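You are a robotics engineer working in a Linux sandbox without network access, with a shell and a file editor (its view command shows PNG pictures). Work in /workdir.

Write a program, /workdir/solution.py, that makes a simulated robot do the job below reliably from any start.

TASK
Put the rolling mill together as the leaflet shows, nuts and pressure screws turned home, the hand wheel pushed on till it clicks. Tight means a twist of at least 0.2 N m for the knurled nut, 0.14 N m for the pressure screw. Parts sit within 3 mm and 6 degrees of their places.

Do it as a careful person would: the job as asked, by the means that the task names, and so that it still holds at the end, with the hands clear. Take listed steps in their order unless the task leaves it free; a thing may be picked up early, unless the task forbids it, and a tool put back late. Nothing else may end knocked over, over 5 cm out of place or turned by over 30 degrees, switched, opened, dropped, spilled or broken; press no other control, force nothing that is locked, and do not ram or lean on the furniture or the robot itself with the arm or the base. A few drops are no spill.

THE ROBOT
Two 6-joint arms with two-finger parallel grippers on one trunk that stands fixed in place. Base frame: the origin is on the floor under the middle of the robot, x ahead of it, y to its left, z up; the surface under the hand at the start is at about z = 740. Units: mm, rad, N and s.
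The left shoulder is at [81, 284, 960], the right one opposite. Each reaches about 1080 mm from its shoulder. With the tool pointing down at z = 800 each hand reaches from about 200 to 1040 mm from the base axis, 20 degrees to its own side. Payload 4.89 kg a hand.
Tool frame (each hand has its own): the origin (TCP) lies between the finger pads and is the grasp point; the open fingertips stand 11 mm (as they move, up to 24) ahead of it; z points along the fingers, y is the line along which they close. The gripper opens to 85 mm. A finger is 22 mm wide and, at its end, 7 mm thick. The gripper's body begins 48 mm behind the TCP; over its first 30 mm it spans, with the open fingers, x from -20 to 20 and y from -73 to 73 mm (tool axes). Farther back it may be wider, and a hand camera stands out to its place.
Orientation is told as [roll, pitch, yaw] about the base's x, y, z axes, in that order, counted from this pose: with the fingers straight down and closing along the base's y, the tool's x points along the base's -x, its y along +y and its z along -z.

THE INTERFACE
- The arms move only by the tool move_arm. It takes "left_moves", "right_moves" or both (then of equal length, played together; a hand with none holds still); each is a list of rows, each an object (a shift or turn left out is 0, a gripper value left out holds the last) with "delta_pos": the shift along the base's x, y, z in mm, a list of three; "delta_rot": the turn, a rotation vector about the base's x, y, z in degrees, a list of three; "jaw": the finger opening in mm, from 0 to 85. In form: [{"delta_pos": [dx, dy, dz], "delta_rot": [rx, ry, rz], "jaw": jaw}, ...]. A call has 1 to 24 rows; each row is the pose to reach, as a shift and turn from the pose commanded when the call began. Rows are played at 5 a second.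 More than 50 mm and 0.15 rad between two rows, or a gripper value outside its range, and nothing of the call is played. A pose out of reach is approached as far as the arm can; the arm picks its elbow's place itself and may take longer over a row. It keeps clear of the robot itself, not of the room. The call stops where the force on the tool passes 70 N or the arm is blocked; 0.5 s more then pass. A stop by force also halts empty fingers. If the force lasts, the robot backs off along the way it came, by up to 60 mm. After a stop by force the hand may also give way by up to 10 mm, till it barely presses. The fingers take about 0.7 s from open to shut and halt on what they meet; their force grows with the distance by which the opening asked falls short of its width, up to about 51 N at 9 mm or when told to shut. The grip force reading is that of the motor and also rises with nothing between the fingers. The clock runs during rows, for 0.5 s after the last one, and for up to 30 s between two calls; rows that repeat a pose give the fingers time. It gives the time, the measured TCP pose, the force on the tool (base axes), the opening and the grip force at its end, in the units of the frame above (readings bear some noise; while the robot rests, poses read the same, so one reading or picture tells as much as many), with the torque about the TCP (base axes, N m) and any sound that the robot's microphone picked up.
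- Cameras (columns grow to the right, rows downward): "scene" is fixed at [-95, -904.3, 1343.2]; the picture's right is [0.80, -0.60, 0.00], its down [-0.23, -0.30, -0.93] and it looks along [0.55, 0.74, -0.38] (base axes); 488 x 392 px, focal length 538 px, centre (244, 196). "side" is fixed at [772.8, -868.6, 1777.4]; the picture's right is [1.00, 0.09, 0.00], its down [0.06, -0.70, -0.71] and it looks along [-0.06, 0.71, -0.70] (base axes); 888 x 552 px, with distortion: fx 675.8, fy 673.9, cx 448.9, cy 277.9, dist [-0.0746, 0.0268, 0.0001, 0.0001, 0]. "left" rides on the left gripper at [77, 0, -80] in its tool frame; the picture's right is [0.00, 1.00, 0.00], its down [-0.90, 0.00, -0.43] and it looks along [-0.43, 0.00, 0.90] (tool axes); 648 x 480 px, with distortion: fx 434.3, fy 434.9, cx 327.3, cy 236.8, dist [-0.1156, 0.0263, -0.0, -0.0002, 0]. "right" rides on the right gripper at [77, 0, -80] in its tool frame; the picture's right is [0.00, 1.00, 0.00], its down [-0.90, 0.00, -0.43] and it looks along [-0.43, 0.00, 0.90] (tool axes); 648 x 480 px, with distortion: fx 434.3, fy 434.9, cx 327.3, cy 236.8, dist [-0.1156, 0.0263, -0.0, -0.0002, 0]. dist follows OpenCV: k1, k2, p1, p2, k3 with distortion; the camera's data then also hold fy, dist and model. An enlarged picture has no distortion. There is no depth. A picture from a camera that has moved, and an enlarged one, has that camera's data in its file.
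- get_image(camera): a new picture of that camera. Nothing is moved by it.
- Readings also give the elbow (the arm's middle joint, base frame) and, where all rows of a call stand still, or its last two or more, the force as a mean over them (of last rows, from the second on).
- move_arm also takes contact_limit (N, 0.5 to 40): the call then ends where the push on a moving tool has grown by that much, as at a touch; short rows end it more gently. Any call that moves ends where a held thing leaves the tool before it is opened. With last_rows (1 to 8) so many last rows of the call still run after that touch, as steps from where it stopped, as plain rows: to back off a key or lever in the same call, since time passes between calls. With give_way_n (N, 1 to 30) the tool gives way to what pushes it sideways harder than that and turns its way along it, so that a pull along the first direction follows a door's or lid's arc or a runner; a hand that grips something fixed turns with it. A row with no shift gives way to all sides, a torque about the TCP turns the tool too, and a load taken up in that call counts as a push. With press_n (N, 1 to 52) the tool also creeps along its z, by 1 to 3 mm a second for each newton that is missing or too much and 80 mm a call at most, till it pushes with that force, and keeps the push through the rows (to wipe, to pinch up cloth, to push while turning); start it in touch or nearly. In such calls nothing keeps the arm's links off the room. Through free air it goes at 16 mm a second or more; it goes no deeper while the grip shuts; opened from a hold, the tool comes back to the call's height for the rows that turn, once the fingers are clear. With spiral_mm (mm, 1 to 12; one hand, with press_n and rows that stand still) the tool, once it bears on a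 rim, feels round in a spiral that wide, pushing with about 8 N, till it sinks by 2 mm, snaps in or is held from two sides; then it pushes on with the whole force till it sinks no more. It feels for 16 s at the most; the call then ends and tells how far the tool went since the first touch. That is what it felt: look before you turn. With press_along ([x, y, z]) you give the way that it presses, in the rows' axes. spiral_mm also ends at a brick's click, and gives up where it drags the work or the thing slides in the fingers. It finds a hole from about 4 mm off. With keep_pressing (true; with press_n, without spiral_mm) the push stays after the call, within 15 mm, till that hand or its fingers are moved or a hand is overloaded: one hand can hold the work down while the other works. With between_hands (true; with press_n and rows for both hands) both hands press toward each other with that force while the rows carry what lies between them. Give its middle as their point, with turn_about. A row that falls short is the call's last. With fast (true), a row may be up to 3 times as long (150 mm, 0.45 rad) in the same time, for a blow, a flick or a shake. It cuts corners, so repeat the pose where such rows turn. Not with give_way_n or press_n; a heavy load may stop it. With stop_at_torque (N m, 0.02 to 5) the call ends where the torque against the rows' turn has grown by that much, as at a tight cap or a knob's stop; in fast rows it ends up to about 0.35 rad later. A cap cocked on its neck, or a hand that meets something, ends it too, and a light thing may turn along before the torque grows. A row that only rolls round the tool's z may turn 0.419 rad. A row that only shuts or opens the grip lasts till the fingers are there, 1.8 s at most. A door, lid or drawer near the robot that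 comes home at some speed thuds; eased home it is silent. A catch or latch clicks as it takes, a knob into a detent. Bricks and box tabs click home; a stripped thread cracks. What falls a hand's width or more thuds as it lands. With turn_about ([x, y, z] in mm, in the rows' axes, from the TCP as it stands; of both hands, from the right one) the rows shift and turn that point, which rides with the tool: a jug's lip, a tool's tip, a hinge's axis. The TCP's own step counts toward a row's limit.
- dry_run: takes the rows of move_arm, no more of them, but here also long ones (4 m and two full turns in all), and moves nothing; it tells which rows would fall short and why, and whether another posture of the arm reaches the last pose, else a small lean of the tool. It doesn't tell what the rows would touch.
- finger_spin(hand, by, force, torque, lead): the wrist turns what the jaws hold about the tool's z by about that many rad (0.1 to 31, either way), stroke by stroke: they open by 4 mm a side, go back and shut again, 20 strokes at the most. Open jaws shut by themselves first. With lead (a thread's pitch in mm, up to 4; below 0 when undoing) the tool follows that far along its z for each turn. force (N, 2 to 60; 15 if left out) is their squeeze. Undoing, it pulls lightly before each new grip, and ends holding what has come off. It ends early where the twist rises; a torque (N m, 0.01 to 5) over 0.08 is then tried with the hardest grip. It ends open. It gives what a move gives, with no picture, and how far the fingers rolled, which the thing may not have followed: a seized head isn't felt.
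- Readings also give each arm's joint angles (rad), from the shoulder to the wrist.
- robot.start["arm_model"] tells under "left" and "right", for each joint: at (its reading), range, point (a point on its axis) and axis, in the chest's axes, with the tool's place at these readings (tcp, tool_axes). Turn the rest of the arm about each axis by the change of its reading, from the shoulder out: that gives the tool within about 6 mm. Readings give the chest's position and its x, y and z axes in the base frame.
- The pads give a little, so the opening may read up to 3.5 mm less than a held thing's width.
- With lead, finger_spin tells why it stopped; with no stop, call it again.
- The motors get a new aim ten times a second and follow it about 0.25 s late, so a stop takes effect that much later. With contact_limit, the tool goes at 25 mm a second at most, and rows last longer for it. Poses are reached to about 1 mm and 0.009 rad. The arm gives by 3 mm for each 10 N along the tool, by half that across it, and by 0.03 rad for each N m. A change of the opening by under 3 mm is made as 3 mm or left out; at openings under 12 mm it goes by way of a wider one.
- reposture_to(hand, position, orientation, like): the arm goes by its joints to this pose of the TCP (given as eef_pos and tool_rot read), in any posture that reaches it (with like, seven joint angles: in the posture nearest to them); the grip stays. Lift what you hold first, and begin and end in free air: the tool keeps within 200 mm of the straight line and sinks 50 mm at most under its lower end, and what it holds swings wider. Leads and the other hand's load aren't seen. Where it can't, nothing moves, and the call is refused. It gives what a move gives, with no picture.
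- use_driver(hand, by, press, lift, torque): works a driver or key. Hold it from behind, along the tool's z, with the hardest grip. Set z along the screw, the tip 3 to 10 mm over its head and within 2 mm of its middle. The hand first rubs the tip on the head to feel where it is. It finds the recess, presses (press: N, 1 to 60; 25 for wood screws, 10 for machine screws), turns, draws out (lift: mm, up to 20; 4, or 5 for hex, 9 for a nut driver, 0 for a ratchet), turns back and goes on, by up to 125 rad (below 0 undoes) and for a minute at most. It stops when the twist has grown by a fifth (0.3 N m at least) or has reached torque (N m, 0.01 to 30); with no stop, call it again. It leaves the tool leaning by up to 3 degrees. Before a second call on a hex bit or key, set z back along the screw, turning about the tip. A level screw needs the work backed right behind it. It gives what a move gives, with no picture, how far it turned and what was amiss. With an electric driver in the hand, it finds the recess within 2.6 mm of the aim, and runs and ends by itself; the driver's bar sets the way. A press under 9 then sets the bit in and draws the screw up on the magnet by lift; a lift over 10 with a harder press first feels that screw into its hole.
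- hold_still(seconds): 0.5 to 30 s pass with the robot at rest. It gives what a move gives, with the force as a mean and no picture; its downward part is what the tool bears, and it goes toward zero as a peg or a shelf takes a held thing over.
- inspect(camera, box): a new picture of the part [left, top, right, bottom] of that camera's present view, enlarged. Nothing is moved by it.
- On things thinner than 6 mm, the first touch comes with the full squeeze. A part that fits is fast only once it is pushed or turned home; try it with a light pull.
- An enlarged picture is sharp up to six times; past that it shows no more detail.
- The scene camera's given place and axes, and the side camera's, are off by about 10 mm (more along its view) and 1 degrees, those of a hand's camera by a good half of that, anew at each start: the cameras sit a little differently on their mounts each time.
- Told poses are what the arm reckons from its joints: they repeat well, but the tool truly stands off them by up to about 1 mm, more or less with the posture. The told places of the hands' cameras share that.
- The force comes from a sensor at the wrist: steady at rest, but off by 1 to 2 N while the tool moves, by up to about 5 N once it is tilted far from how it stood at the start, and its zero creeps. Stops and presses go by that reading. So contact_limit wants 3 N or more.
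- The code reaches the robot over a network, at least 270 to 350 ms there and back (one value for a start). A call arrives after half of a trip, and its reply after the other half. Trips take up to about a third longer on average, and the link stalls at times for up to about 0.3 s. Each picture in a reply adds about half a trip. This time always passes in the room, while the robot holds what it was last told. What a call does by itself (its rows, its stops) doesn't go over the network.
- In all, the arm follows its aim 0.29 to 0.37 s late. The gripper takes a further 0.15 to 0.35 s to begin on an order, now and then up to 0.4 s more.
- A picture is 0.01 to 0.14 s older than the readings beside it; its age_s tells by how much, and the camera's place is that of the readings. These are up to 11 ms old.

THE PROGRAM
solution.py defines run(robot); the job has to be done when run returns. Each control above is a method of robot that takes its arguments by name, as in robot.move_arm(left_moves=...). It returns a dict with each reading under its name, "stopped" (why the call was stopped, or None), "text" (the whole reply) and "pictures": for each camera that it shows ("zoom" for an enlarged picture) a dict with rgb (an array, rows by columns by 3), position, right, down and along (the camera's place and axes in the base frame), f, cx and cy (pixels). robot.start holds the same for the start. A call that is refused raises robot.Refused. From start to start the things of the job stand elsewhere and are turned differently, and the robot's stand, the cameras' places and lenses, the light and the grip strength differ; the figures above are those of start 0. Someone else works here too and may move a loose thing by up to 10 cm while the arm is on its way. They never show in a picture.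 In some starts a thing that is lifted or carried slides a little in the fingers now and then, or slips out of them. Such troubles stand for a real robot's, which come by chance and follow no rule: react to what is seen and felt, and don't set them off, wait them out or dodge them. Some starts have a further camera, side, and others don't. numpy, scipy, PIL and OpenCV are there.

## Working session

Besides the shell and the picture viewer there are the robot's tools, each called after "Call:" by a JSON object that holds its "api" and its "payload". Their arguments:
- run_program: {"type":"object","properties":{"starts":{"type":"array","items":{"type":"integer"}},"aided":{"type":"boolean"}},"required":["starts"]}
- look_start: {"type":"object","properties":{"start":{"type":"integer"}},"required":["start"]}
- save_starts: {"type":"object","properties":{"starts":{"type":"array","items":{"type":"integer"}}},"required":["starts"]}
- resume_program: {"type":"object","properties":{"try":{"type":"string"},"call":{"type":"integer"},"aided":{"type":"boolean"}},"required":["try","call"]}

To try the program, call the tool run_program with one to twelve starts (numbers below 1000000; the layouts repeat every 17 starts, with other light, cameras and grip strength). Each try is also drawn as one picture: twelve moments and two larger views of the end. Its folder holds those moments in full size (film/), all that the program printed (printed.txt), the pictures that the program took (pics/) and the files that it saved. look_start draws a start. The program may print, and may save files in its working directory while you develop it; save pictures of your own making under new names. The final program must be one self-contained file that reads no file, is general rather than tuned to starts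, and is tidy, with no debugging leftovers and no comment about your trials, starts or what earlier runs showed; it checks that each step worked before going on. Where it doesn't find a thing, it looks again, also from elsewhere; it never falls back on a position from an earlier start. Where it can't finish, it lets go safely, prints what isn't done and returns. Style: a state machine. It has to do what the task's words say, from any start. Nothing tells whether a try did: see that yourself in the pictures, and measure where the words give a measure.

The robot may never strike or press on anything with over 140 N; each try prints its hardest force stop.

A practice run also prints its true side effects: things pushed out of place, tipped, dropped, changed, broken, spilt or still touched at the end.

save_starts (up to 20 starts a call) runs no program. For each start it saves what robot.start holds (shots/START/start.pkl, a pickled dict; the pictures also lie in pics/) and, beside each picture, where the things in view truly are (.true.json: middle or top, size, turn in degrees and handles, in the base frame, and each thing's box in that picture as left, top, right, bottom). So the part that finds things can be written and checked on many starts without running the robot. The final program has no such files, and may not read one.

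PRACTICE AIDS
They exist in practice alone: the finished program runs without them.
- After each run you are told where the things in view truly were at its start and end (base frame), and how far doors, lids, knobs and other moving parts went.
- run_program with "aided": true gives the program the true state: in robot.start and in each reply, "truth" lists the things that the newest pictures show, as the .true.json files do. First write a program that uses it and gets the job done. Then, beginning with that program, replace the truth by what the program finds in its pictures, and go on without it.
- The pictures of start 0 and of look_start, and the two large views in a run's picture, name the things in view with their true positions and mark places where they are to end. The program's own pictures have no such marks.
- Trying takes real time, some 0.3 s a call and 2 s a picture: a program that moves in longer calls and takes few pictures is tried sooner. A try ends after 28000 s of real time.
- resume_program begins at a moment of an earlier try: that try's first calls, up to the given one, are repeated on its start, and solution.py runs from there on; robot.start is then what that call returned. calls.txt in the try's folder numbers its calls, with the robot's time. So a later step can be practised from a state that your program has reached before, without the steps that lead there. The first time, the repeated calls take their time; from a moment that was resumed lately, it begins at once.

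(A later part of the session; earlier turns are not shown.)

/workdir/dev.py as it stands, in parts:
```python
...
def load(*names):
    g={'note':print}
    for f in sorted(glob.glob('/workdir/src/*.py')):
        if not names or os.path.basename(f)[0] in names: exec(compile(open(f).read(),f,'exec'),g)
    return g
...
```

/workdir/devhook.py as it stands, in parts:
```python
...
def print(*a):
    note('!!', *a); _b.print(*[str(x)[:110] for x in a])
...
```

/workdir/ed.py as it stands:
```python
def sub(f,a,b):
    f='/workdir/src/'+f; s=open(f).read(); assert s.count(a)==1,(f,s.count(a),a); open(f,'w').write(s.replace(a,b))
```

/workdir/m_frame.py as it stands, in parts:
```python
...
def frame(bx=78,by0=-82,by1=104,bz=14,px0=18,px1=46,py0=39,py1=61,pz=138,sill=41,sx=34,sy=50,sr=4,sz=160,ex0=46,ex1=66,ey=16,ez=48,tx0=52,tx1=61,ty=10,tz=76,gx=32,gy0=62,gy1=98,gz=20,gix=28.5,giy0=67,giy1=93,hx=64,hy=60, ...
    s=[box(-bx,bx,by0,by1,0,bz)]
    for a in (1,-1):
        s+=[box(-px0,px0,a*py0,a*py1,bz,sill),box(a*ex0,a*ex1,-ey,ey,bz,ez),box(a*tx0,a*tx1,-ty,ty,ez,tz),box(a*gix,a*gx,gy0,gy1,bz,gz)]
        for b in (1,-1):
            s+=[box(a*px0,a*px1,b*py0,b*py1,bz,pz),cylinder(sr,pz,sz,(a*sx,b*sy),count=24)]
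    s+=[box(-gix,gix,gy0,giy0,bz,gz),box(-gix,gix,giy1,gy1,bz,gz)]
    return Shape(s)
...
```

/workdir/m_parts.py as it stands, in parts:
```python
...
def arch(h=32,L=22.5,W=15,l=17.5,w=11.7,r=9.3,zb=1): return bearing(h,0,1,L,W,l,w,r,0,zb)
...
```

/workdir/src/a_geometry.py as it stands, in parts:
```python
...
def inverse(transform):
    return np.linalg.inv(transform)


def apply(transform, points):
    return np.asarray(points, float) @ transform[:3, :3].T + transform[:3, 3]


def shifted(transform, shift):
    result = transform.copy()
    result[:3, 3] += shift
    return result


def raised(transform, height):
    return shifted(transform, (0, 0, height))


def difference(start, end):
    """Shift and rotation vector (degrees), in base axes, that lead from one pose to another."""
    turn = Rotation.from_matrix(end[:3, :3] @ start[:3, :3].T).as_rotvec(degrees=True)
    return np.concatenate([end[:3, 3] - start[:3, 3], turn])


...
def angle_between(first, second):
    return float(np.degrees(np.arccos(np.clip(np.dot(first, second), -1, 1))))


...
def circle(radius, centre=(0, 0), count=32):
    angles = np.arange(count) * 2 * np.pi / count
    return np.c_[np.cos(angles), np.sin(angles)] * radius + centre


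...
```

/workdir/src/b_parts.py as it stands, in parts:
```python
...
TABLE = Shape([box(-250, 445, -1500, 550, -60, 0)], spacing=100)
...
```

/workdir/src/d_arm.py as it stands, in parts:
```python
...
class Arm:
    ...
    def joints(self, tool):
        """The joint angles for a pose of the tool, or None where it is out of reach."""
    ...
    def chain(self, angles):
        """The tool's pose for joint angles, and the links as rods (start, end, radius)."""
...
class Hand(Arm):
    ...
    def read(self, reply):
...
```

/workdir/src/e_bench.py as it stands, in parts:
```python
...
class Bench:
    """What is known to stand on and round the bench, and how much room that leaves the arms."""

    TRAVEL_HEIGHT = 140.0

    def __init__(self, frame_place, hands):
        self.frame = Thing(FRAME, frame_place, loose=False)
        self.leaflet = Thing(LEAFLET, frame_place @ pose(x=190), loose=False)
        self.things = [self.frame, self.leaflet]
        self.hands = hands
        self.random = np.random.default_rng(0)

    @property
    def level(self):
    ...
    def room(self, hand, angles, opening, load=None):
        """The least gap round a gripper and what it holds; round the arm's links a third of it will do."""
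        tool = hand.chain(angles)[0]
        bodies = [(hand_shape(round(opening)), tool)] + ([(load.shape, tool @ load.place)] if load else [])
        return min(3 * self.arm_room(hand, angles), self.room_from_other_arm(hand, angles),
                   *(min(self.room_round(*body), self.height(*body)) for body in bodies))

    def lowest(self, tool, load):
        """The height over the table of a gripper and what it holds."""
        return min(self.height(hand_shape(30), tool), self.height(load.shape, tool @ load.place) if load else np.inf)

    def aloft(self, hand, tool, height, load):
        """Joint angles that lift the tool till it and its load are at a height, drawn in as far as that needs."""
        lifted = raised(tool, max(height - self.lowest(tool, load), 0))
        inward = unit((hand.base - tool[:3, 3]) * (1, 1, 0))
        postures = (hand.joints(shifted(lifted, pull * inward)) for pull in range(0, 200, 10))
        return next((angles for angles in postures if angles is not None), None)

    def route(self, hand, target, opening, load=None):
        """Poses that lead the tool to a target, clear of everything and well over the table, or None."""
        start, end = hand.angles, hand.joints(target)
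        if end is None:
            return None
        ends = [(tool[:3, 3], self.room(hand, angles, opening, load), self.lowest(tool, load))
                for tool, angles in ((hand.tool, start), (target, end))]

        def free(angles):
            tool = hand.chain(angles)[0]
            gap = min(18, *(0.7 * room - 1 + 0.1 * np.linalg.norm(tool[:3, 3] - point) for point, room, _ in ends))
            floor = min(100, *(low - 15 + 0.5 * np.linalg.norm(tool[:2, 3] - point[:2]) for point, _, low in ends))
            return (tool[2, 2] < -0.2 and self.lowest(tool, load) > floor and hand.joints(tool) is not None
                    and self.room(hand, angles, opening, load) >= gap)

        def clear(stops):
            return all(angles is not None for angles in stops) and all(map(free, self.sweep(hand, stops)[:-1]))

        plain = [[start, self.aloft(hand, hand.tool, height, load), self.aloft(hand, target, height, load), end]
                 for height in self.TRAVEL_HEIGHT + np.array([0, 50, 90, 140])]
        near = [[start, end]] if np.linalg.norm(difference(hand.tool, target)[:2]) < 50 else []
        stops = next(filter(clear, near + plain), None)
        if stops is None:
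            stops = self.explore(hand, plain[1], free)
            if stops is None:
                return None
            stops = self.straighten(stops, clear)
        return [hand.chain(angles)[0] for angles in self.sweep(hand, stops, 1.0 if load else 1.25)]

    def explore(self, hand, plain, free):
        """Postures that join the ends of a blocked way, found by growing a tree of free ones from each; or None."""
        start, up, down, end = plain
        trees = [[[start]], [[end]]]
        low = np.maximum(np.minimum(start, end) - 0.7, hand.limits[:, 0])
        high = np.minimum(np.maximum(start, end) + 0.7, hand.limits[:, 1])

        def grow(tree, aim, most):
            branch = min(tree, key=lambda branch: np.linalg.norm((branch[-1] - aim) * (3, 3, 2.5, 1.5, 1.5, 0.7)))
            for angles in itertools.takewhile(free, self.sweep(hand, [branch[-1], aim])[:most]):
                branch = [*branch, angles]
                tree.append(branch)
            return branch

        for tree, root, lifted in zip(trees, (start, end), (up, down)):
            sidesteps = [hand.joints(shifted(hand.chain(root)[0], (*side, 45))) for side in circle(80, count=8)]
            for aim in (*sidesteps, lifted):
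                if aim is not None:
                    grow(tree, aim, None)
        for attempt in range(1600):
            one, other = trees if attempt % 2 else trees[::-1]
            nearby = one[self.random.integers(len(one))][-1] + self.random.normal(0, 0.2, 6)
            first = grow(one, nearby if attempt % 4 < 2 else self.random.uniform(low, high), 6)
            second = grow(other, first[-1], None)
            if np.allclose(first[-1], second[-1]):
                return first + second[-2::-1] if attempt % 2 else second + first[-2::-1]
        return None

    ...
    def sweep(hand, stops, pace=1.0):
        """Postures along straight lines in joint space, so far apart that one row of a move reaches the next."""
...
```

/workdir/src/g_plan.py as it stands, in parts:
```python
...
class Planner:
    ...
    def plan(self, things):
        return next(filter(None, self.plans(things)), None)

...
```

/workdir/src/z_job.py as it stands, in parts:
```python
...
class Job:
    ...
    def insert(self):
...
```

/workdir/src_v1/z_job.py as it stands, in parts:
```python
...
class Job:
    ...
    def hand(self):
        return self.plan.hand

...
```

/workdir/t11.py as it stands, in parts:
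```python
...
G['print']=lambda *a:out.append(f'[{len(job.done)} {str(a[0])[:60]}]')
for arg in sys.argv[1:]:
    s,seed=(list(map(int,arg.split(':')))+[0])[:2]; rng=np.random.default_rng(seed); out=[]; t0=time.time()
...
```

```bash
cd /workdir && cat > falls.py <<'EOF'
import glob,re,numpy as np,sys
num=lambda s:np.array([float(x) for x in re.findall(r'-?\d+\.?\d*',s)])
for f in sorted(glob.glob('runs/0*/log.txt')):
    if len(sys.argv)>1 and f[5:8] not in sys.argv[1:]: continue
    L=open(f).read().splitlines(); state=None; plan=None; z0=None; fr=None
    for i,l in enumerate(L):
        if l.startswith('calibrated'): fr=num(l.split('[')[1].split(']')[0])
        if l.startswith('=='): state=l.split()[1]
        if l.startswith('plan'): plan=l
        if state=='grasp' and '[0]' in l and '->' in l: z0=num(l.split('->')[1].split(']')[0])
        if 'left the tool' in l and l.startswith('  #') and plan and z0 is not None:
            p=num(l.split('->')[1].split(']')[0]); kind=' '.join(plan.split()[2:4])
            nxt=[]
            for m in L[i:]:
                if m.startswith('plan') and kind in m: nxt.append(num(m.split('[')[1].split(']')[0]).round().tolist())
                if len(nxt)>2 or m.startswith('DROP'): break
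            d=[round(float(np.hypot(*(np.array(n[:2])-p[:2])))) for n in nxt]
            print(f[5:17],state,kind,'h',round(p[2]-z0[2]),'rel',None if fr is None else (p-fr)[:2].round(),'dist of next picks',d,'thud' if 'thud' in l else '')
EOF
python3 falls.py
```

```text
021_start19/ grasp pressure screw h 40 rel [104. 203.] dist of next picks [60, 61, 62] 
021_start20/ carry saddle bearing h 192 rel [ 40. -43.] dist of next picks [72, 157] thud
021_start20/ grasp bridge plate h 40 rel [-77. 428.] dist of next picks [9, 161, 611] 
021_start20/ carry bridge plate h 197 rel [  66. -102.] dist of next picks [25] thud
026_start12/ carry knurled nut h 160 rel [-124.  -13.] dist of next picks [191, 6] thud
026_start15/ grasp saddle bearing h 40 rel [-188.  130.] dist of next picks [11] 
029_start3/l carry knurled nut h 190 rel [-169.   10.] dist of next picks [] thud
030_start3/l grasp bridge plate h 40 rel [-51. 389.] dist of next picks [7] 
030_start3/l grasp bridge plate h 40 rel [-66. 360.] dist of next picks [8] 
030_start3/l grasp feed table h 40 rel [ -79. -195.] dist of next picks [37, 239, 240] 
030_start3/l search feed table h 47 rel [ -78. -195.] dist of next picks [36, 238, 239] 
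030_start3/l grasp gear guard h 40 rel [-148.  240.] dist of next picks [] 
030_start9/l grasp bridge plate h 19 rel [-51. 446.] dist of next picks [27] 
030_start9/l grasp double bearing h 40 rel [-191. -274.] dist of next picks [16, 6] 
030_start9/l put_down double bearing h 143 rel [-178. -216.] dist of next picks [60] thud
032_start102 carry knurled nut h 175 rel [156. -85.] dist of next picks [64, 317] thud
032_start105 grasp bridge plate h 40 rel [ 61. 466.] dist of next picks [15, 15, 619] 
032_start105 grasp bridge plate h 40 rel [ 59. 463.] dist of next picks [18, 616] 
032_start105 grasp feed table h 40 rel [ -58. -462.] dist of next picks [14] 
032_start105 put_down gear guard h 71 rel [-152.  238.] dist of next picks [14] 
032_start110 grasp saddle bearing h 40 rel [-64. 161.] dist of next picks [5] 
032_start110 carry arch bearing h 190 rel [ 23. 183.] dist of next picks [93, 25, 256] thud
032_start110 carry arch bearing h 130 rel [-177.   28.] dist of next picks [4] 
032_start110 grasp knurled nut h 40 rel [ -62. -119.] dist of next picks [111, 11, 222] 
032_start110 grasp feed table h 40 rel [-145. -233.] dist of next picks [10, 293, 87] 
032_start112 carry double bearing h 139 rel [  69. -136.] dist of next picks [580, 37, 216] 
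032_start112 grasp double bearing h 40 rel [160.  60.] dist of next picks [37, 60] 
032_start112 grasp hand wheel h 40 rel [-124. -385.] dist of next picks [9] 
032_start116 grasp knurled nut h 40 rel [-213.  -45.] dist of next picks [94, 1, 336] 
035_start206 push_home hand wheel h -32 rel [  -2. -126.] dist of next picks [] 
035_start208 grasp pressure screw h 40 rel [105. 204.] dist of next picks [2] 
035_start211 carry knurled nut h 48 rel [-125. -263.] dist of next picks [323, 38, 273] 
035_start211 grasp feed table h 40 rel [ 247. -341.] dist of next picks [9, 14, 92] 
035_start211 grasp feed table h 40 rel [ 252. -340.] dist of next picks [9, 87, 454] 
035_start211 put_down feed table h 144 rel [ 231. -319.] dist of next picks [110, 427, 421] 
035_start211 carry gear guard h 152 rel [-32. 288.] dist of next picks [73, 74, 514] thud
035_start211 grasp gear guard h 40 rel [-91. 180.] dist of next picks [50, 403, 637] 
035_start211 put_down gear guard h 184 rel [-136. -151.] dist of next picks [89, 332] thud
035_start219 carry knurled nut h 161 rel [   4. -136.] dist of next picks [274, 60, 68] thud
035_start219 carry feed table h 48 rel [-166.   13.] dist of next picks [250, 30, 194] 
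035_start219 carry feed table h 232 rel [ -75. -175.] dist of next picks [180, 97] thud
```

```bash
cd /workdir && cat > e6.py <<'EOF'
from ed import sub
f='src/e_bench.py'
sub(f,'''    TRAVEL_HEIGHT = 140.0

''','''    # How high over the table an empty hand crosses it, and the lower heights at which a part is carried if it can be.
    CROSSING, CARRYING = (140, 190, 230, 280), (65, 90)

''')
sub(f,'''    def route(self, hand, target, opening, load=None):
        """Poses that lead the tool to a target, clear of everything and well over the table, or None."""
        start, end = hand.angles, hand.joints(target)
''','''    def arch(self, hand, target, height, load):
        """The postures of a way that goes up to a height, across and down to a target."""
        return [hand.angles, *(self.aloft(hand, tool, height, load) for tool in (hand.tool, target)), hand.joints(target)]

    def low_ways(self, hand, target, load):
        """Ways that keep a load low and rise only near the target."""
        sides = np.vstack([circle(radius, count=12) for radius in (100, 145, 200)])
        for height in self.CARRYING:
            start, up, _, end = direct = self.arch(hand, target, height, load)
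            yield direct
            for side, over in itertools.product(sides, (10, 40)) if self.lowest(target, load) > 2 * height - 50 else ():
                beside = shifted(target, (*side, over))
                foot = raised(beside, height - self.lowest(beside, load))
                yield [start, up, *map(hand.joints, (foot, beside, raised(target, over))), end]

    def exposure(self, hand, stops, load):
        """A measure of how far a load could fall along a way, and of how easily it could bounce off the bench."""
        middles = [apply(hand.chain(angles)[0] @ load.place, load.shape.centre) for angles in self.sweep(hand, stops)]
        ahead, _, height = apply(inverse(self.frame.place), middles).T
        return (np.exp(-2.5 * (ahead - TABLE.low[0]) / np.maximum(height, 40)) + height / 3000).sum()

    def route(self, hand, target, opening, load=None):
        """Poses that lead the tool to a target, clear of everything and well over the table, or None."""
        start, end = hand.angles, hand.joints(target)
''')
sub(f,'''            floor = min(100, *(low - 15 + 0.5 * np.linalg.norm(tool[:2, 3] - point[:2]) for point, _, low in ends))
''','''            floor = min(50 if load else 100,
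                        *(low - 15 + 0.5 * np.linalg.norm(tool[:2, 3] - point[:2]) for point, _, low in ends))
''')
sub(f,'''            return all(angles is not None for angles in stops) and all(map(free, self.sweep(hand, stops)[:-1]))

        plain = [[start, self.aloft(hand, hand.tool, height, load), self.aloft(hand, target, height, load), end]
                 for height in self.TRAVEL_HEIGHT + np.array([0, 50, 90, 140])]
        near = [[start, end]] if np.linalg.norm(difference(hand.tool, target)[:2]) < 50 else []
        stops = next(filter(clear, near + plain), None)
        if stops is None:
            stops = self.explore(hand, plain[1], free)
''','''            return all(map(free, self.sweep(hand, stops)[:-1]))

        arches = [self.arch(hand, target, height, load) for height in self.CROSSING]
        ways = [stops for stops in [*arches, *(self.low_ways(hand, target, load) if load else ())]
                if all(angles is not None for angles in stops)]
        if load:
            ways.sort(key=lambda stops: self.exposure(hand, stops, load))
        near = [[start, end]] if np.linalg.norm(difference(hand.tool, target)[:2]) < 50 else []
        stops = next(filter(clear, near + ways), None)
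        if stops is None:
            stops = self.explore(hand, arches[1], free)
''')
EOF
python3 e6.py && cat > t24.py <<'EOF'
# exposure of the carries in the dry run: t24.py layouts
import sys,re
s=open('t11.py').read()
s=s.replace("for arg in sys.argv[1:]:","""
_route=Bench.route; EX=[]
def route(b,hand,target,opening,load=None):
    t=time.time(); r=_route(b,hand,target,opening,load)
    if load and r:
        m=apply(inverse(b.frame.place),[apply(T@load.place,load.shape.centre) for T in r]); h=np.maximum(m[:,2],40)
        EX.append((np.exp(-2.5*(m[:,0]+250)/h).sum(),(h>130).sum(),len(r),h.max(),time.time()-t))
    return r
Bench.route=route
for arg in sys.argv[1:]:
    EX.clear()""")
s+="\n    E=np.array(EX); print('   edge',E[:,0].sum().round(1),'high rows',E[:,1].sum(),'rows',E[:,2].sum(),'top',E[:,3].mean().round(),E[:,3].max().round(),'cpu',E[:,4].sum().round(),E[:,4].max().round(1)); print('  ',E[:,0].round(1).tolist())\n"
exec(s)
EOF
export OMP_NUM_THREADS=1 OPENBLAS_NUM_THREADS=1
mkdir -p old && rm -rf old/* && sed 's#/workdir/src/#/workdir/src_v6/#' dev.py > old/dev.py
(timeout 550 python3 t24.py 0 1 2 3 15 > o1.txt 2>&1 & timeout 550 python3 -c "
import sys; sys.path.insert(0,'old'); sys.argv=['x','0','1','2','3','15']; exec(open('t24.py').read())" > o2.txt 2>&1; wait); cat o1.txt o2.txt | cut -c1-220
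```

```text
python3.13: can't open file '/workdir/t24.py': [Errno 2] No such file or directory
Traceback (most recent call last):
  File "<string>", line 2, in <module>
    import sys; sys.path.insert(0,'old'); sys.argv=['x','0','1','2','3','15']; exec(open('t24.py').read())
                                                                                    ~~~~^^^^^^^^^^
FileNotFoundError: [Errno 2] No such file or directory: 't24.py'Traceback (most recent call last):
  File "/workdir/e6.py", line 3, in <module>
    sub(f,'''    TRAVEL_HEIGHT = 140.0
    ~~~^^^^^^^^^^^^^^^^^^^^^^^^^^^^^^^
    
    
    ...<2 lines>...
    
    
    ''')
    ^^^^
  File "/workdir/ed.py", line 2, in sub
    f='/workdir/src/'+f; s=open(f).read(); assert s.count(a)==1,(f,s.count(a),a); open(f,'w').write(s.replace(a,b))
                           ~~~~^^^
FileNotFoundError: [Errno 2] No such file or directory: '/workdir/src/src/e_bench.py'
```

```bash
cd /workdir && sed -i "s#f='src/e_bench.py'#f='e_bench.py'#" e6.py && python3 e6.py && cat > t24.py <<'EOF'
# exposure of the carries in the dry run: t24.py layouts
import sys,re
s=open('t11.py').read()
s=s.replace("for arg in sys.argv[1:]:","""
_route=Bench.route; EX=[]
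def route(b,hand,target,opening,load=None):
    t=time.time(); r=_route(b,hand,target,opening,load)
    if load and r:
        m=apply(inverse(b.frame.place),[apply(T@load.place,load.shape.centre) for T in r]); h=np.maximum(m[:,2],40)
        EX.append((np.exp(-2.5*(m[:,0]+250)/h).sum(),(h>130).sum(),len(r),h.max(),time.time()-t))
    return r
Bench.route=route
for arg in sys.argv[1:]:
    EX.clear()""")
s+="\n    E=np.array(EX); print('   edge',E[:,0].sum().round(1),'high rows',E[:,1].sum(),'rows',E[:,2].sum(),'top',E[:,3].mean().round(),E[:,3].max().round(),'cpu',E[:,4].sum().round(),E[:,4].max().round(1)); print('  ',E[:,0].round(1).tolist())\n"
exec(s)
EOF
export OMP_NUM_THREADS=1 OPENBLAS_NUM_THREADS=1
(timeout 550 python3 t24.py 0 1 2 3 15 > o1.txt 2>&1 & timeout 550 python3 -c "
import sys; sys.path.insert(0,'old'); sys.argv=['x','0','1','2','3','15']; exec(open('t24.py').read())" > o2.txt 2>&1; wait); cat o1.txt o2.txt | cut -c1-220
```

```text
0 [20 The rolling mill is put together.] 1738 rows 43 s
   edge 10.6 high rows 161.0 rows 393.0 top 200.0 269.0 cpu 26.0 3.1
   [0.4, 0.4, 0.2, 0.2, 0.2, 0.2, 0.2, 0.4, 0.2, 1.1, 1.6, 0.1, 1.3, 0.2, 0.2, 0.2, 1.7, 1.2, 0.4, 0.3]
1 [20 The rolling mill is put together.] 1723 rows 42 s
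   edge 12.9 high rows 190.0 rows 371.0 top 198.0 268.0 cpu 15.0 1.5
   [0.3, 0.3, 0.6, 1.5, 0.4, 0.2, 0.2, 0.4, 0.9, 0.5, 0.9, 1.2, 0.4, 0.6, 0.2, 0.2, 0.8, 1.3, 1.0, 0.8, 0.3]
2 X13:0s [20 The rolling mill is put together.] 1926 rows 42 s
   edge 25.5 high rows 291.0 rows 445.0 top 206.0 268.0 cpu 16.0 1.7
   [0.6, 0.4, 0.4, 0.5, 3.6, 0.9, 0.2, 0.1, 0.2, 0.7, 3.3, 0.8, 0.4, 0.6, 2.1, 0.3, 0.2, 0.3, 2.4, 6.5, 0.6, 0.3]
3 X9:0s X19:0s [20 The rolling mill is put together.] 1518 rows 41 s
   edge 9.2 high rows 207.0 rows 409.0 top 204.0 271.0 cpu 25.0 3.3
   [0.4, 1.1, 0.1, 0.2, 0.7, 0.2, 0.2, 0.2, 0.2, 0.1, 0.2, 0.1, 0.6, 1.1, 0.2, 0.6, 0.2, 0.2, 0.1, 0.9, 1.2, 0.1]
15 [20 The rolling mill is put together.] 1782 rows 39 s
   edge 21.0 high rows 250.0 rows 422.0 top 208.0 296.0 cpu 21.0 2.6
   [0.3, 0.3, 0.2, 0.2, 0.4, 0.2, 0.1, 8.3, 0.5, 0.3, 0.3, 0.2, 0.1, 0.2, 0.2, 0.2, 0.2, 1.4, 1.5, 3.6, 1.8, 0.3]
0 X9:0s [20 The rolling mill is put together.] 1684 rows 19 s
   edge 25.5 high rows 294.0 rows 338.0 top 212.0 268.0 cpu 2.0 0.3
   [1.6, 2.2, 0.5, 0.5, 0.3, 0.3, 0.2, 1.9, 0.6, 0.5, 4.4, 0.8, 3.6, 0.3, 0.3, 0.3, 3.9, 1.5, 0.8, 0.8]
1 [20 The rolling mill is put together.] 1697 rows 28 s
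   edge 28.5 high rows 302.0 rows 345.0 top 209.0 258.0 cpu 1.0 0.1
   [1.9, 1.1, 0.6, 3.5, 1.6, 0.3, 0.4, 0.5, 2.9, 3.2, 1.9, 3.4, 0.4, 0.6, 0.2, 0.2, 0.8, 1.3, 1.5, 1.4, 0.8]
2 X13:0s [20 The rolling mill is put together.] 1896 rows 28 s
   edge 36.0 high rows 365.0 rows 415.0 top 219.0 353.0 cpu 2.0 0.2
   [1.2, 2.0, 0.6, 0.5, 3.6, 2.4, 0.3, 0.2, 0.4, 1.6, 3.3, 1.9, 1.0, 1.9, 2.1, 0.9, 0.3, 0.4, 2.4, 6.5, 1.7, 0.8]
3 X9:0s X19:0s [20 The rolling mill is put together.] 1473 rows 20 s
   edge 25.7 high rows 282.0 rows 359.0 top 212.0 285.0 cpu 2.0 0.5
   [2.0, 1.1, 0.2, 0.5, 2.8, 0.8, 0.4, 0.3, 0.7, 0.4, 0.0, 0.5, 1.0, 2.1, 0.4, 3.2, 0.3, 0.3, 2.2, 2.5, 3.5, 0.2]
15 [20 The rolling mill is put together.] 1744 rows 19 s
   edge 37.8 high rows 338.0 rows 384.0 top 218.0 296.0 cpu 2.0 0.2
   [1.5, 2.1, 0.5, 0.5, 1.9, 0.3, 0.2, 8.3, 2.3, 1.1, 0.5, 0.8, 0.4, 0.3, 0.3, 0.3, 0.3, 3.1, 4.7, 3.6, 4.0, 0.8]
```

```bash
cd /workdir && cat > t25.py <<'EOF'
import sys,re
s=open('t11.py').read()
s=s.replace("for arg in sys.argv[1:]:","""
_route=Bench.route
def route(b,hand,target,opening,load=None):
    r=_route(b,hand,target,opening,load)
    if load and r:
        m=apply(inverse(b.frame.place),[apply(T@load.place,load.shape.centre) for T in r]); h=np.maximum(m[:,2],40); e=np.exp(-2.5*(m[:,0]+250)/h).sum()
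        if e>2.0:
            print(job.name,hand.side,round(e,1),'angles',hand.angles,hand.joints(target),'tilts',round(angle_between(hand.tool[:3,2],-Z)),round(angle_between(target[:3,2],-Z))); print('   ',m[::3].round().astype(int).tolist())
            ways=[w for w in b.low_ways(hand,target,load) if all(a is not None for a in w)]; ways.sort(key=lambda w:b.exposure(hand,w,load))
            for w in ways[:1]+ways[6:7]:
                sw=b.sweep(hand,w); print('    way',round(b.exposure(hand,w,load),1),[(*apply(inverse(b.frame.place),hand.chain(a)[0][:3,3])[:2].round().astype(int).tolist(),round(b.lowest(hand.chain(a)[0],load)),round(b.room(hand,a,opening,load))) for a in sw[::2]])
    return r
Bench.route=route
for arg in sys.argv[1:]:""")
exec(s)
EOF
export OMP_NUM_THREADS=1 OPENBLAS_NUM_THREADS=1
(timeout 550 python3 t25.py 2 5 > o1.txt 2>&1 & timeout 550 python3 t25.py 15 7 > o2.txt 2>&1; wait); cat o1.txt o2.txt | cut -c1-330
```

```text
double bearing left 3.6 angles [0.17 1.35 0.24 1.72 1.34 2.11] [0.31 0.68 1.44 1.86 1.56 0.04] tilts 15 15
    [[149, -29, 90], [132, -23, 181], [104, -23, 212], [71, -26, 214], [34, -27, 216], [-7, -25, 217], [-50, -22, 216], [-97, -16, 215], [-145, -7, 213], [-176, -1, 180], [-176, -1, 90]]
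    way 1.1 [(141, -23, 65, 28), (121, -26, 64, 21), (98, -28, 64, 6), (74, -30, 64, -2), (48, -30, 64, -8), (21, -29, 64, -11), (-9, -28, 64, -14), (-39, -25, 64, -11), (-71, -21, 64, -5), (-105, -15, 64, 12), (-139, -9, 65, 30), (-174, -1, 65, 30)]
bridge plate left 3.3 angles [-0.22  0.99  0.96  1.67  2.02  2.16] [0.08 0.49 2.15 3.07 1.62 0.08] tilts 30 25
    [[-3, 466, 76], [-3, 466, 166], [-5, 437, 195], [-8, 393, 194], [-18, 350, 194], [-33, 308, 194], [-54, 268, 195], [-81, 229, 196], [-112, 194, 198], [-149, 160, 200], [-155, 149, 140], [-162, 150, 50]]
    way 0.6 [(3, 457, 65, 30), (2, 428, 55, 30), (-2, 399, 47, 6), (-8, 371, 40, 2), (-17, 343, 35, 12), (-28, 315, 33, 0), (-42, 288, 32, -1), (-58, 263, 33, 14), (-77, 238, 36, 17), (-97, 214, 41, 30), (-120, 191, 47, 30), (-146, 170, 55, 30), (-173, 150, 65, 30)]
knurled nut right 2.1 angles [0.31 1.2  0.53 1.73 1.57 0.55] [ 0.53  1.2   0.22  1.48  1.57 -1.57] tilts 0 3
    [[60, -125, 79], [48, -131, 175], [31, -129, 237], [23, -106, 238], [14, -84, 238], [4, -61, 238], [-6, -39, 238], [-17, -17, 238], [-29, 4, 238], [-42, 26, 238], [-42, 46, 209]]
    way 1.3 [(61, -124, 65, 11), (56, -108, 74, -4), (50, -93, 83, -6), (43, -77, 92, -9), (36, -62, 100, -10), (29, -47, 109, -10), (21, -32, 118, -10), (13, -18, 127, 3), (4, -3, 136, 13), (-5, 11, 145, 14), (-15, 25, 154, 7), (-25, 39, 163, 5), (-36, 52, 172, 10)]
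feed table left 2.4 angles [ 0.53  0.96  0.99  1.95  1.57 -1.08] [0.22 1.08 0.4  1.49 1.58 0.22] tilts 0 0
    [[-102, -192, 88], [-100, -194, 183], [-94, -180, 247], [-60, -147, 248], [-29, -112, 248], [1, -75, 248], [28, -37, 247], [53, 4, 246]]
    way 1.0 [(-107, -205, 65, 30), (-77, -185, 79, 30), (-49, -164, 92, 30), (-23, -140, 106, 23), (1, -115, 120, 4), (23, -88, 134, -5), (43, -60, 148, -10), (61, -31, 162, -2), (77, 0, 176, 21)]
    way 1.2 [(-107, -205, 65, 30), (-93, -187, 65, 30), (-79, -168, 65, 30), (-66, -149, 65, 23), (-54, -130, 65, 6), (-42, -111, 65, -6), (-31, -91, 65, -10), (-20, -71, 65, -15), (-10, -50, 65, -18), (-7, -51, 125, -10), (-10, -50, 186, 0), (50, -21, 188, 8), (77, 0, 176, 21)]
feed table right 6.5 angles [-0.14  0.54  1.77  2.31  1.57  0.12] [ 0.5   0.93  0.69  1.62  1.57 -2.65] tilts 0 0
    [[-126, -468, 88], [-123, -468, 183], [-125, -457, 248], [-104, -428, 253], [-86, -395, 256], [-69, -360, 259], [-54, -322, 261], [-43, -282, 261], [-34, -238, 261], [-30, -193, 260], [-30, -146, 258], [-36, -97, 255], [-46, -49, 251], [-62, 0, 246]]
    way 2.1 [(-118, -471, 65, 28), (-104, -453, 66, 20), (-91, -435, 67, 3), (-79, -416, 68, -2), (-68, -396, 69, -5), (-58, -375, 69, -4), (-49, -353, 70, 6), (-41, -331, 70, 18), (-35, -308, 70, 30), (-29, -285, 70, 30), (-24, -261, 70, 30), (-21, -237, 69, 30), (-19, -213, 69, 30), (-18, -188, 68, 30), (-18, -163, 68, 21), (-
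    way 2.6 [(-118, -471, 65, 28), (-110, -454, 65, 21), (-103, -438, 66, 5), (-97, -420, 66, -3), (-91, -403, 66, -3), (-86, -384, 67, -7), (-81, -366, 67, -10), (-77, -347, 67, -1), (-74, -328, 67, 11), (-71, -308, 67, 25), (-69, -289, 67, 30), (-68, -269, 67, 30), (-68, -248, 67, 30), (-68, -228, 66, 30), (-69, -207, 66, 30),
2 X13:0s [20 The rolling mill is put together.] 1926 rows 45 s
5 X0:0s X19:0s [20 The rolling mill is put together.] 1402 rows 40 s
arch bearing left 8.3 angles [0.   0.71 1.91 3.31 1.43 2.97] [ 0.48  1.    0.87  1.18  1.6  -0.02] tilts 40 40
    [[29, 146, 85], [37, 146, 176], [28, 146, 266], [30, 129, 288], [36, 104, 277], [37, 79, 269], [32, 54, 263], [22, 29, 258], [7, 6, 256], [-13, -16, 256], [-37, -35, 259], [-66, -53, 263], [-97, -67, 270], [-132, -79, 280], [-169, -88, 291], [-169, -97, 237], [-165, -98, 146], [-182, -90, 56]]
    way 0.7 [(10, 149, 65, 14), (15, 131, 47, -3), (18, 114, 31, -7), (18, 96, 18, -9), (16, 79, 7, -10), (12, 62, -2, -12), (6, 46, -9, -22), (-2, 30, -13, -21), (-12, 14, -15, -25), (-23, -1, -16, -19), (-36, -15, -16, -19), (-49, -28, -14, -23), (-64, -40, -9, -27), (-81, -52, -3, -25), (-97, -63, 6, -9), (-115, -72, 17, 1), 
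gear guard left 3.6 angles [-0.2   1.04  0.65  1.75  1.64 -2.32] [ 0.53  0.67  1.29  1.88  1.57 -0.  ] tilts 5 5
    [[185, 378, 131], [173, 378, 227], [152, 342, 290], [134, 243, 293], [102, 148, 294], [58, 60, 295], [1, -21, 294], [-68, -91, 292], [-147, -150, 289], [-138, -155, 194], [-147, -150, 99]]
    way 1.3 [(185, 379, 65, 30), (175, 315, 66, 30), (160, 252, 67, 30), (139, 191, 67, 30), (113, 132, 68, 30), (81, 75, 68, 3), (44, 22, 68, -5), (3, -28, 68, -14), (-44, -73, 67, -10), (-94, -114, 66, 20), (-148, -149, 65, 30)]
15 [20 The rolling mill is put together.] 1782 rows 40 s
double bearing left 3.5 angles [-0.18  1.15  0.69  2.01  1.37  2.28] [ 0.44  0.7   1.45  1.88  1.59 -0.08] tilts 15 15
    [[245, 292, 90], [245, 292, 180], [225, 253, 210], [195, 200, 210], [160, 150, 211], [121, 105, 211], [78, 65, 211], [33, 31, 211], [-14, 1, 211], [-63, -23, 211], [-113, -42, 211], [-163, -56, 210], [-175, -62, 150], [-179, -60, 60]]
    way 1.3 [(232, 299, 65, 24), (216, 262, 63, 13), (198, 227, 62, 20), (178, 193, 60, 23), (156, 161, 60, 25), (133, 130, 59, 30), (107, 102, 59, 30), (81, 75, 59, 1), (53, 50, 59, -10), (24, 27, 59, -16), (-7, 6, 59, -19), (-38, -13, 60, -10), (-70, -30, 61, -4), (-102, -44, 62, 4), (-135, -56, 63, 20), (-168, -66, 65, 30)]
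bridge plate left 5.2 angles [-0.33  0.76  1.86  3.29  1.75 -2.92] [ 0.5   1.04  0.8   1.24  1.57 -0.02] tilts 40 35
    [[38, 477, 76], [46, 480, 166], [38, 477, 257], [56, 426, 275], [77, 344, 261], [79, 258, 251], [61, 171, 247], [26, 89, 248], [-25, 16, 255], [-86, -45, 267], [-155, -93, 284], [-166, -115, 231], [-158, -121, 141], [-164, -120, 50]]
    way 0.4 [(18, 465, 65, 30), (41, 417, 40, 4), (57, 365, 17, 2), (67, 310, -1, -1), (68, 253, -15, -15), (62, 195, -24, -24), (48, 139, -26, -26), (28, 84, -23, -32), (1, 33, -15, -21), (-32, -14, -2, -19), (-68, -56, 17, -11), (-108, -94, 39, -6), (-150, -127, 65, 28)]
7 [20 The rolling mill is put together.] 1939 rows 51 s
```

```bash
cd /workdir && cat > e7.py <<'EOF'
from ed import sub
f='e_bench.py'
s=open('/workdir/src/'+f).read()
a=s.index('    def arch(self'); b=s.index('    def exposure(self')
sub(f,s[a:b],'''    def arch(self, hand, target, height, load):
        """The postures of a way that goes up to a height, across and down to a target; None for any out of reach."""
        up, down = (self.aloft(hand, tool, height, load) for tool in (hand.tool, target))
        middle = None if up is None or down is None else self.aloft(hand, hand.chain((up + down) / 2)[0], height, load)
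        return [hand.angles, up, middle, down, hand.joints(target)]

    def low_ways(self, hand, target, load):
        """Ways that keep a load low and rise only near the target."""
        sides = np.vstack([circle(radius, count=12) for radius in (100, 145, 200)])
        for height in self.CARRYING:
            yield self.arch(hand, target, height, load)
            rise = self.lowest(target, load) - height
            for side in sides if rise > 0 else ():
                *along, _ = self.arch(hand, shifted(target, (*side, -rise)), height, load)
                for over in (10, 40):
                    yield [*along, *(hand.joints(shifted(target, step)) for step in ((*side, over), over * Z, 0))]

''')
sub(f,'(65, 90)','(65, 90, 125)')
sub(f,'start, up, down, end = plain','start, up, _, down, end = arch')
sub(f,'def explore(self, hand, plain, free)','def explore(self, hand, arch, free)')
EOF
python3 e7.py; export OMP_NUM_THREADS=1 OPENBLAS_NUM_THREADS=1
(timeout 550 python3 t24.py 0 1 2 3 15 > o1.txt 2>&1 & timeout 550 python3 t24.py 4 5 6 7 8 > o2.txt 2>&1; wait); cat o1.txt o2.txt | cut -c1-220
```

```text
0 [20 The rolling mill is put together.] 1772 rows 54 s
   edge 10.3 high rows 158.0 rows 399.0 top 199.0 269.0 cpu 37.0 3.7
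   [0.4, 0.4, 0.2, 0.2, 0.2, 0.2, 0.2, 0.2, 0.2, 1.1, 1.5, 0.1, 1.3, 0.2, 0.2, 0.2, 1.7, 1.2, 0.4, 0.1]
1 [20 The rolling mill is put together.] 1753 rows 54 s
   edge 13.2 high rows 190.0 rows 375.0 top 197.0 268.0 cpu 24.0 2.5
   [0.3, 0.3, 0.6, 1.5, 0.4, 0.2, 0.4, 0.4, 0.9, 0.6, 0.9, 1.2, 0.4, 0.6, 0.2, 0.2, 0.8, 1.4, 1.0, 0.8, 0.1]
2 X13:0s [20 The rolling mill is put together.] 1976 rows 59 s
   edge 21.2 high rows 292.0 rows 466.0 top 205.0 268.0 cpu 28.0 2.9
   [0.6, 0.4, 0.4, 0.5, 3.6, 0.8, 0.2, 0.1, 0.2, 0.8, 3.6, 0.8, 0.4, 0.6, 2.1, 0.3, 0.2, 0.3, 2.4, 2.1, 0.6, 0.1]
3 X19:0s [20 The rolling mill is put together.] 1551 rows 64 s
   edge 8.9 high rows 204.0 rows 419.0 top 195.0 269.0 cpu 44.0 5.4
   [0.4, 0.9, 0.1, 0.2, 0.7, 0.2, 0.2, 0.2, 0.2, 0.1, 0.0, 0.1, 0.6, 1.1, 0.2, 0.7, 0.2, 0.2, 0.1, 0.9, 1.3, 0.1]
15 [20 The rolling mill is put together.] 1810 rows 58 s
   edge 19.6 high rows 272.0 rows 430.0 top 205.0 295.0 cpu 37.0 4.1
   [0.3, 0.3, 0.2, 0.2, 0.4, 0.2, 0.2, 7.0, 0.5, 0.3, 0.2, 0.2, 0.1, 0.2, 0.3, 0.2, 0.2, 1.4, 1.5, 3.8, 1.9, 0.1]
4 X3:0s X9:0s [20 The rolling mill is put together.] 1944 rows 50 s
   edge 19.9 high rows 197.0 rows 422.0 top 198.0 269.0 cpu 30.0 4.0
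   [0.1, 0.6, 0.2, 0.2, 8.3, 0.7, 0.2, 0.3, 0.2, 0.1, 2.5, 0.2, 0.0, 0.1, 1.2, 0.2, 0.2, 0.2, 0.7, 1.3, 2.2, 0.1]
5 X0:0s X19:0s [20 The rolling mill is put together.] 1429 rows 56 s
   edge 8.5 high rows 167.0 rows 366.0 top 199.0 258.0 cpu 41.0 3.4
   [0.5, 0.9, 0.2, 0.8, 0.2, 0.2, 0.1, 0.3, 0.1, 0.2, 0.7, 0.8, 0.3, 0.7, 0.2, 0.2, 0.1, 1.0, 0.8, 0.1]
6 X19:0s [20 The rolling mill is put together.] 1630 rows 67 s
   edge 9.1 high rows 175.0 rows 387.0 top 199.0 258.0 cpu 45.0 4.2
   [0.7, 0.2, 0.2, 0.3, 1.1, 0.2, 0.2, 0.2, 0.1, 0.5, 0.1, 1.2, 1.3, 0.6, 0.2, 0.2, 0.2, 1.0, 0.3, 0.1]
7 [20 The rolling mill is put together.] 1975 rows 67 s
   edge 15.9 high rows 227.0 rows 474.0 top 198.0 270.0 cpu 35.0 3.7
   [0.4, 0.4, 0.2, 0.3, 3.5, 0.7, 0.2, 0.2, 0.2, 0.5, 3.4, 0.3, 0.7, 0.2, 1.3, 0.2, 0.2, 0.2, 0.6, 0.2, 1.2, 0.6, 0.1]
8 [20 The rolling mill is put together.] 2019 rows 75 s
   edge 24.5 high rows 243.0 rows 454.0 top 198.0 258.0 cpu 27.0 2.4
   [0.5, 0.2, 0.4, 0.5, 6.9, 1.1, 0.4, 0.2, 0.2, 0.1, 0.3, 0.1, 0.9, 0.5, 4.5, 1.1, 0.2, 0.4, 2.8, 1.2, 1.4, 0.6, 0.1]
```

```bash
cd /workdir && cat > e8.py <<'EOF'
from ed import sub
f='e_bench.py'
s=open('/workdir/src/'+f).read()
a=s.index('    def arch(self'); b=s.index('    def exposure(self')
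sub(f,s[a:b],'''    def arch(self, hand, target, height, load, detour=(0, 0)):
        """The postures of a way that goes up to a height, across and down to a target; None for any out of reach."""
        up, down = (self.aloft(hand, tool, height, load) for tool in (hand.tool, target))
        if up is None or down is None:
            return [hand.angles, up, None, down, hand.joints(target)]
        middle = shifted(hand.chain((up + down) / 2)[0], (*detour, 0))
        return [hand.angles, up, self.aloft(hand, middle, height, load), down, hand.joints(target)]

    def low_ways(self, hand, target, load):
        """Ways that keep a load low: they go round what is tall, or rise only near the target."""
        sides = np.vstack([circle(radius, count=12) for radius in (100, 145, 200)])
        for height in self.CARRYING:
            yield self.arch(hand, target, height, load)
            rise = self.lowest(target, load) - height
            if rise <= 0:
                yield from (self.arch(hand, target, height, load, side) for side in sides)
                continue
            for side in sides:
                *along, _ = self.arch(hand, shifted(target, (*side, -rise)), height, load)
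                for over in (10, 40):
                    yield [*along, *(hand.joints(shifted(target, step)) for step in ((*side, over), over * Z, 0))]

''')
EOF
python3 e8.py; export OMP_NUM_THREADS=1 OPENBLAS_NUM_THREADS=1
(timeout 550 python3 t24.py 0 1 2 3 15 > o1.txt 2>&1 & timeout 550 python3 t24.py 4 5 6 7 8 > o2.txt 2>&1; wait); cat o1.txt o2.txt | cut -c1-220; sed -n '/def aloft/,/def straighten/p' src/e_bench.py
```

```text
0 [20 The rolling mill is put together.] 1772 rows 55 s
   edge 10.3 high rows 158.0 rows 399.0 top 199.0 269.0 cpu 37.0 3.8
   [0.4, 0.4, 0.2, 0.2, 0.2, 0.2, 0.2, 0.2, 0.2, 1.1, 1.5, 0.1, 1.3, 0.2, 0.2, 0.2, 1.7, 1.2, 0.4, 0.1]
1 [20 The rolling mill is put together.] 1753 rows 51 s
   edge 12.9 high rows 190.0 rows 375.0 top 197.0 268.0 cpu 24.0 2.2
   [0.3, 0.3, 0.6, 1.5, 0.4, 0.2, 0.4, 0.4, 0.9, 0.2, 0.9, 1.2, 0.4, 0.6, 0.2, 0.2, 0.8, 1.4, 1.0, 0.8, 0.1]
2 X13:0s [20 The rolling mill is put together.] 1967 rows 54 s
   edge 17.8 high rows 262.0 rows 457.0 top 199.0 268.0 cpu 27.0 3.4
   [0.6, 0.4, 0.4, 0.5, 3.6, 0.8, 0.2, 0.1, 0.2, 0.8, 0.1, 0.8, 0.4, 0.6, 2.1, 0.3, 0.2, 0.3, 2.4, 2.1, 0.6, 0.1]
3 X19:0s [20 The rolling mill is put together.] 1549 rows 51 s
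   edge 8.9 high rows 188.0 rows 417.0 top 193.0 269.0 cpu 36.0 4.1
   [0.4, 0.9, 0.1, 0.2, 0.7, 0.2, 0.2, 0.2, 0.2, 0.1, 0.0, 0.1, 0.6, 1.1, 0.2, 0.7, 0.2, 0.2, 0.1, 0.9, 1.3, 0.1]
15 [20 The rolling mill is put together.] 1804 rows 50 s
   edge 16.0 high rows 266.0 rows 424.0 top 201.0 295.0 cpu 35.0 3.7
   [0.3, 0.3, 0.2, 0.2, 0.4, 0.2, 0.2, 3.4, 0.5, 0.3, 0.2, 0.2, 0.1, 0.2, 0.3, 0.2, 0.2, 1.4, 1.5, 3.8, 1.9, 0.1]
4 X3:0s X9:0s [20 The rolling mill is put together.] 1944 rows 57 s
   edge 19.9 high rows 197.0 rows 422.0 top 198.0 269.0 cpu 37.0 3.9
   [0.1, 0.6, 0.2, 0.2, 8.3, 0.7, 0.2, 0.3, 0.2, 0.1, 2.5, 0.2, 0.0, 0.1, 1.2, 0.2, 0.2, 0.2, 0.7, 1.3, 2.2, 0.1]
5 X0:0s X19:0s [20 The rolling mill is put together.] 1430 rows 53 s
   edge 8.5 high rows 167.0 rows 367.0 top 199.0 258.0 cpu 39.0 3.2
   [0.5, 0.9, 0.2, 0.8, 0.2, 0.2, 0.1, 0.3, 0.1, 0.2, 0.7, 0.8, 0.3, 0.7, 0.2, 0.2, 0.1, 1.0, 0.8, 0.1]
6 X19:0s [20 The rolling mill is put together.] 1630 rows 55 s
   edge 9.1 high rows 175.0 rows 387.0 top 199.0 258.0 cpu 38.0 3.6
   [0.7, 0.2, 0.2, 0.3, 1.1, 0.2, 0.2, 0.2, 0.1, 0.5, 0.1, 1.2, 1.3, 0.6, 0.2, 0.2, 0.2, 1.0, 0.3, 0.1]
7 [20 The rolling mill is put together.] 1970 rows 58 s
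   edge 15.5 high rows 223.0 rows 469.0 top 196.0 270.0 cpu 34.0 3.6
   [0.4, 0.4, 0.2, 0.3, 3.1, 0.7, 0.2, 0.2, 0.2, 0.5, 3.4, 0.3, 0.7, 0.2, 1.3, 0.2, 0.2, 0.2, 0.6, 0.2, 1.2, 0.6, 0.1]
8 [20 The rolling mill is put together.] 2012 rows 59 s
   edge 19.6 high rows 207.0 rows 447.0 top 191.0 258.0 cpu 24.0 2.3
   [0.5, 0.2, 0.4, 0.5, 2.9, 1.1, 0.4, 0.2, 0.2, 0.1, 0.3, 0.1, 0.9, 0.5, 4.5, 1.1, 0.2, 0.4, 2.8, 0.2, 1.4, 0.6, 0.1]
    def aloft(self, hand, tool, height, load):
        """Joint angles that lift the tool till it and its load are at a height, drawn in as far as that needs."""
        lifted = raised(tool, max(height - self.lowest(tool, load), 0))
        inward = unit((hand.base - tool[:3, 3]) * (1, 1, 0))
        postures = (hand.joints(shifted(lifted, pull * inward)) for pull in range(0, 200, 10))
        return next((angles for angles in postures if angles is not None), None)

    def arch(self, hand, target, height, load, detour=(0, 0)):
        """The postures of a way that goes up to a height, across and down to a target; None for any out of reach."""
        up, down = (self.aloft(hand, tool, height, load) for tool in (hand.tool, target))
        if up is None or down is None:
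            return [hand.angles, up, None, down, hand.joints(target)]
        middle = shifted(hand.chain((up + down) / 2)[0], (*detour, 0))
        return [hand.angles, up, self.aloft(hand, middle, height, load), down, hand.joints(target)]

    def low_ways(self, hand, target, load):
        """Ways that keep a load low: they go round what is tall, or rise only near the target."""
        sides = np.vstack([circle(radius, count=12) for radius in (100, 145, 200)])
        for height in self.CARRYING:
            yield self.arch(hand, target, height, load)
            rise = self.lowest(target, load) - height
            if rise <= 0:
                yield from (self.arch(hand, target, height, load, side) for side in sides)
                continue
            for side in sides:
                *along, _ = self.arch(hand, shifted(target, (*side, -rise)), height, load)
                for over in (10, 40):
                    yield [*along, *(hand.joints(shifted(target, step)) for step in ((*side, over), over * Z, 0))]

    def exposure(self, hand, stops, load):
        """A measure of how far a load could fall along a way, and of how easily it could bounce off the bench."""
        middles = [apply(hand.chain(angles)[0] @ load.place, load.shape.centre) for angles in self.sweep(hand, stops)]
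        ahead, _, height = apply(inverse(self.frame.place), middles).T
        return (np.exp(-2.5 * (ahead - TABLE.low[0]) / np.maximum(height, 40)) + height / 3000).sum()

    def route(self, hand, target, opening, load=None):
        """Poses that lead the tool to a target, clear of everything and well over the table, or None."""
        start, end = hand.angles, hand.joints(target)
        if end is None:
            return None
        ends = [(tool[:3, 3], self.room(hand, angles, opening, load), self.lowest(tool, load))
                for tool, angles in ((hand.tool, start), (target, end))]

        def free(angles):
            tool = hand.chain(angles)[0]
            gap = min(18, *(0.7 * room - 1 + 0.1 * np.linalg.norm(tool[:3, 3] - point) for point, room, _ in ends))
            floor = min(50 if load else 100,
                        *(low - 15 + 0.5 * np.linalg.norm(tool[:2, 3] - point[:2]) for point, _, low in ends))
            return (tool[2, 2] < -0.2 and self.lowest(tool, load) > floor and hand.joints(tool) is not None
                    and self.room(hand, angles, opening, load) >= gap)

        def clear(stops):
            return all(map(free, self.sweep(hand, stops)[:-1]))

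        arches = [self.arch(hand, target, height, load) for height in self.CROSSING]
        ways = [stops for stops in [*arches, *(self.low_ways(hand, target, load) if load else ())]
                if all(angles is not None for angles in stops)]
        if load:
            ways.sort(key=lambda stops: self.exposure(hand, stops, load))
        near = [[start, end]] if np.linalg.norm(difference(hand.tool, target)[:2]) < 50 else []
        stops = next(filter(clear, near + ways), None)
        if stops is None:
            stops = self.explore(hand, arches[1], free)
            if stops is None:
                return None
            stops = self.straighten(stops, clear)
        return [hand.chain(angles)[0] for angles in self.sweep(hand, stops, 1.0 if load else 1.25)]

    def explore(self, hand, arch, free):
        """Postures that join the ends of a blocked way, found by growing a tree of free ones from each; or None."""
        start, up, _, down, end = arch
        trees = [[[start]], [[end]]]
        low = np.maximum(np.minimum(start, end) - 0.7, hand.limits[:, 0])
        high = np.minimum(np.maximum(start, end) + 0.7, hand.limits[:, 1])

        def grow(tree, aim, most):
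            branch = min(tree, key=lambda branch: np.linalg.norm((branch[-1] - aim) * (3, 3, 2.5, 1.5, 1.5, 0.7)))
            for angles in itertools.takewhile(free, self.sweep(hand, [branch[-1], aim])[:most]):
                branch = [*branch, angles]
                tree.append(branch)
            return branch

        for tree, root, lifted in zip(trees, (start, end), (up, down)):
            sidesteps = [hand.joints(shifted(hand.chain(root)[0], (*side, 45))) for side in circle(80, count=8)]
            for aim in (*sidesteps, lifted):
                if aim is not None:
                    grow(tree, aim, None)
        for attempt in range(1600):
            one, other = trees if attempt % 2 else trees[::-1]
            nearby = one[self.random.integers(len(one))][-1] + self.random.normal(0, 0.2, 6)
            first = grow(one, nearby if attempt % 4 < 2 else self.random.uniform(low, high), 6)
            second = grow(other, first[-1], None)
            if np.allclose(first[-1], second[-1]):
                return first + second[-2::-1] if attempt % 2 else second + first[-2::-1]
        return None

    @staticmethod
    def straighten(stops, clear):
```

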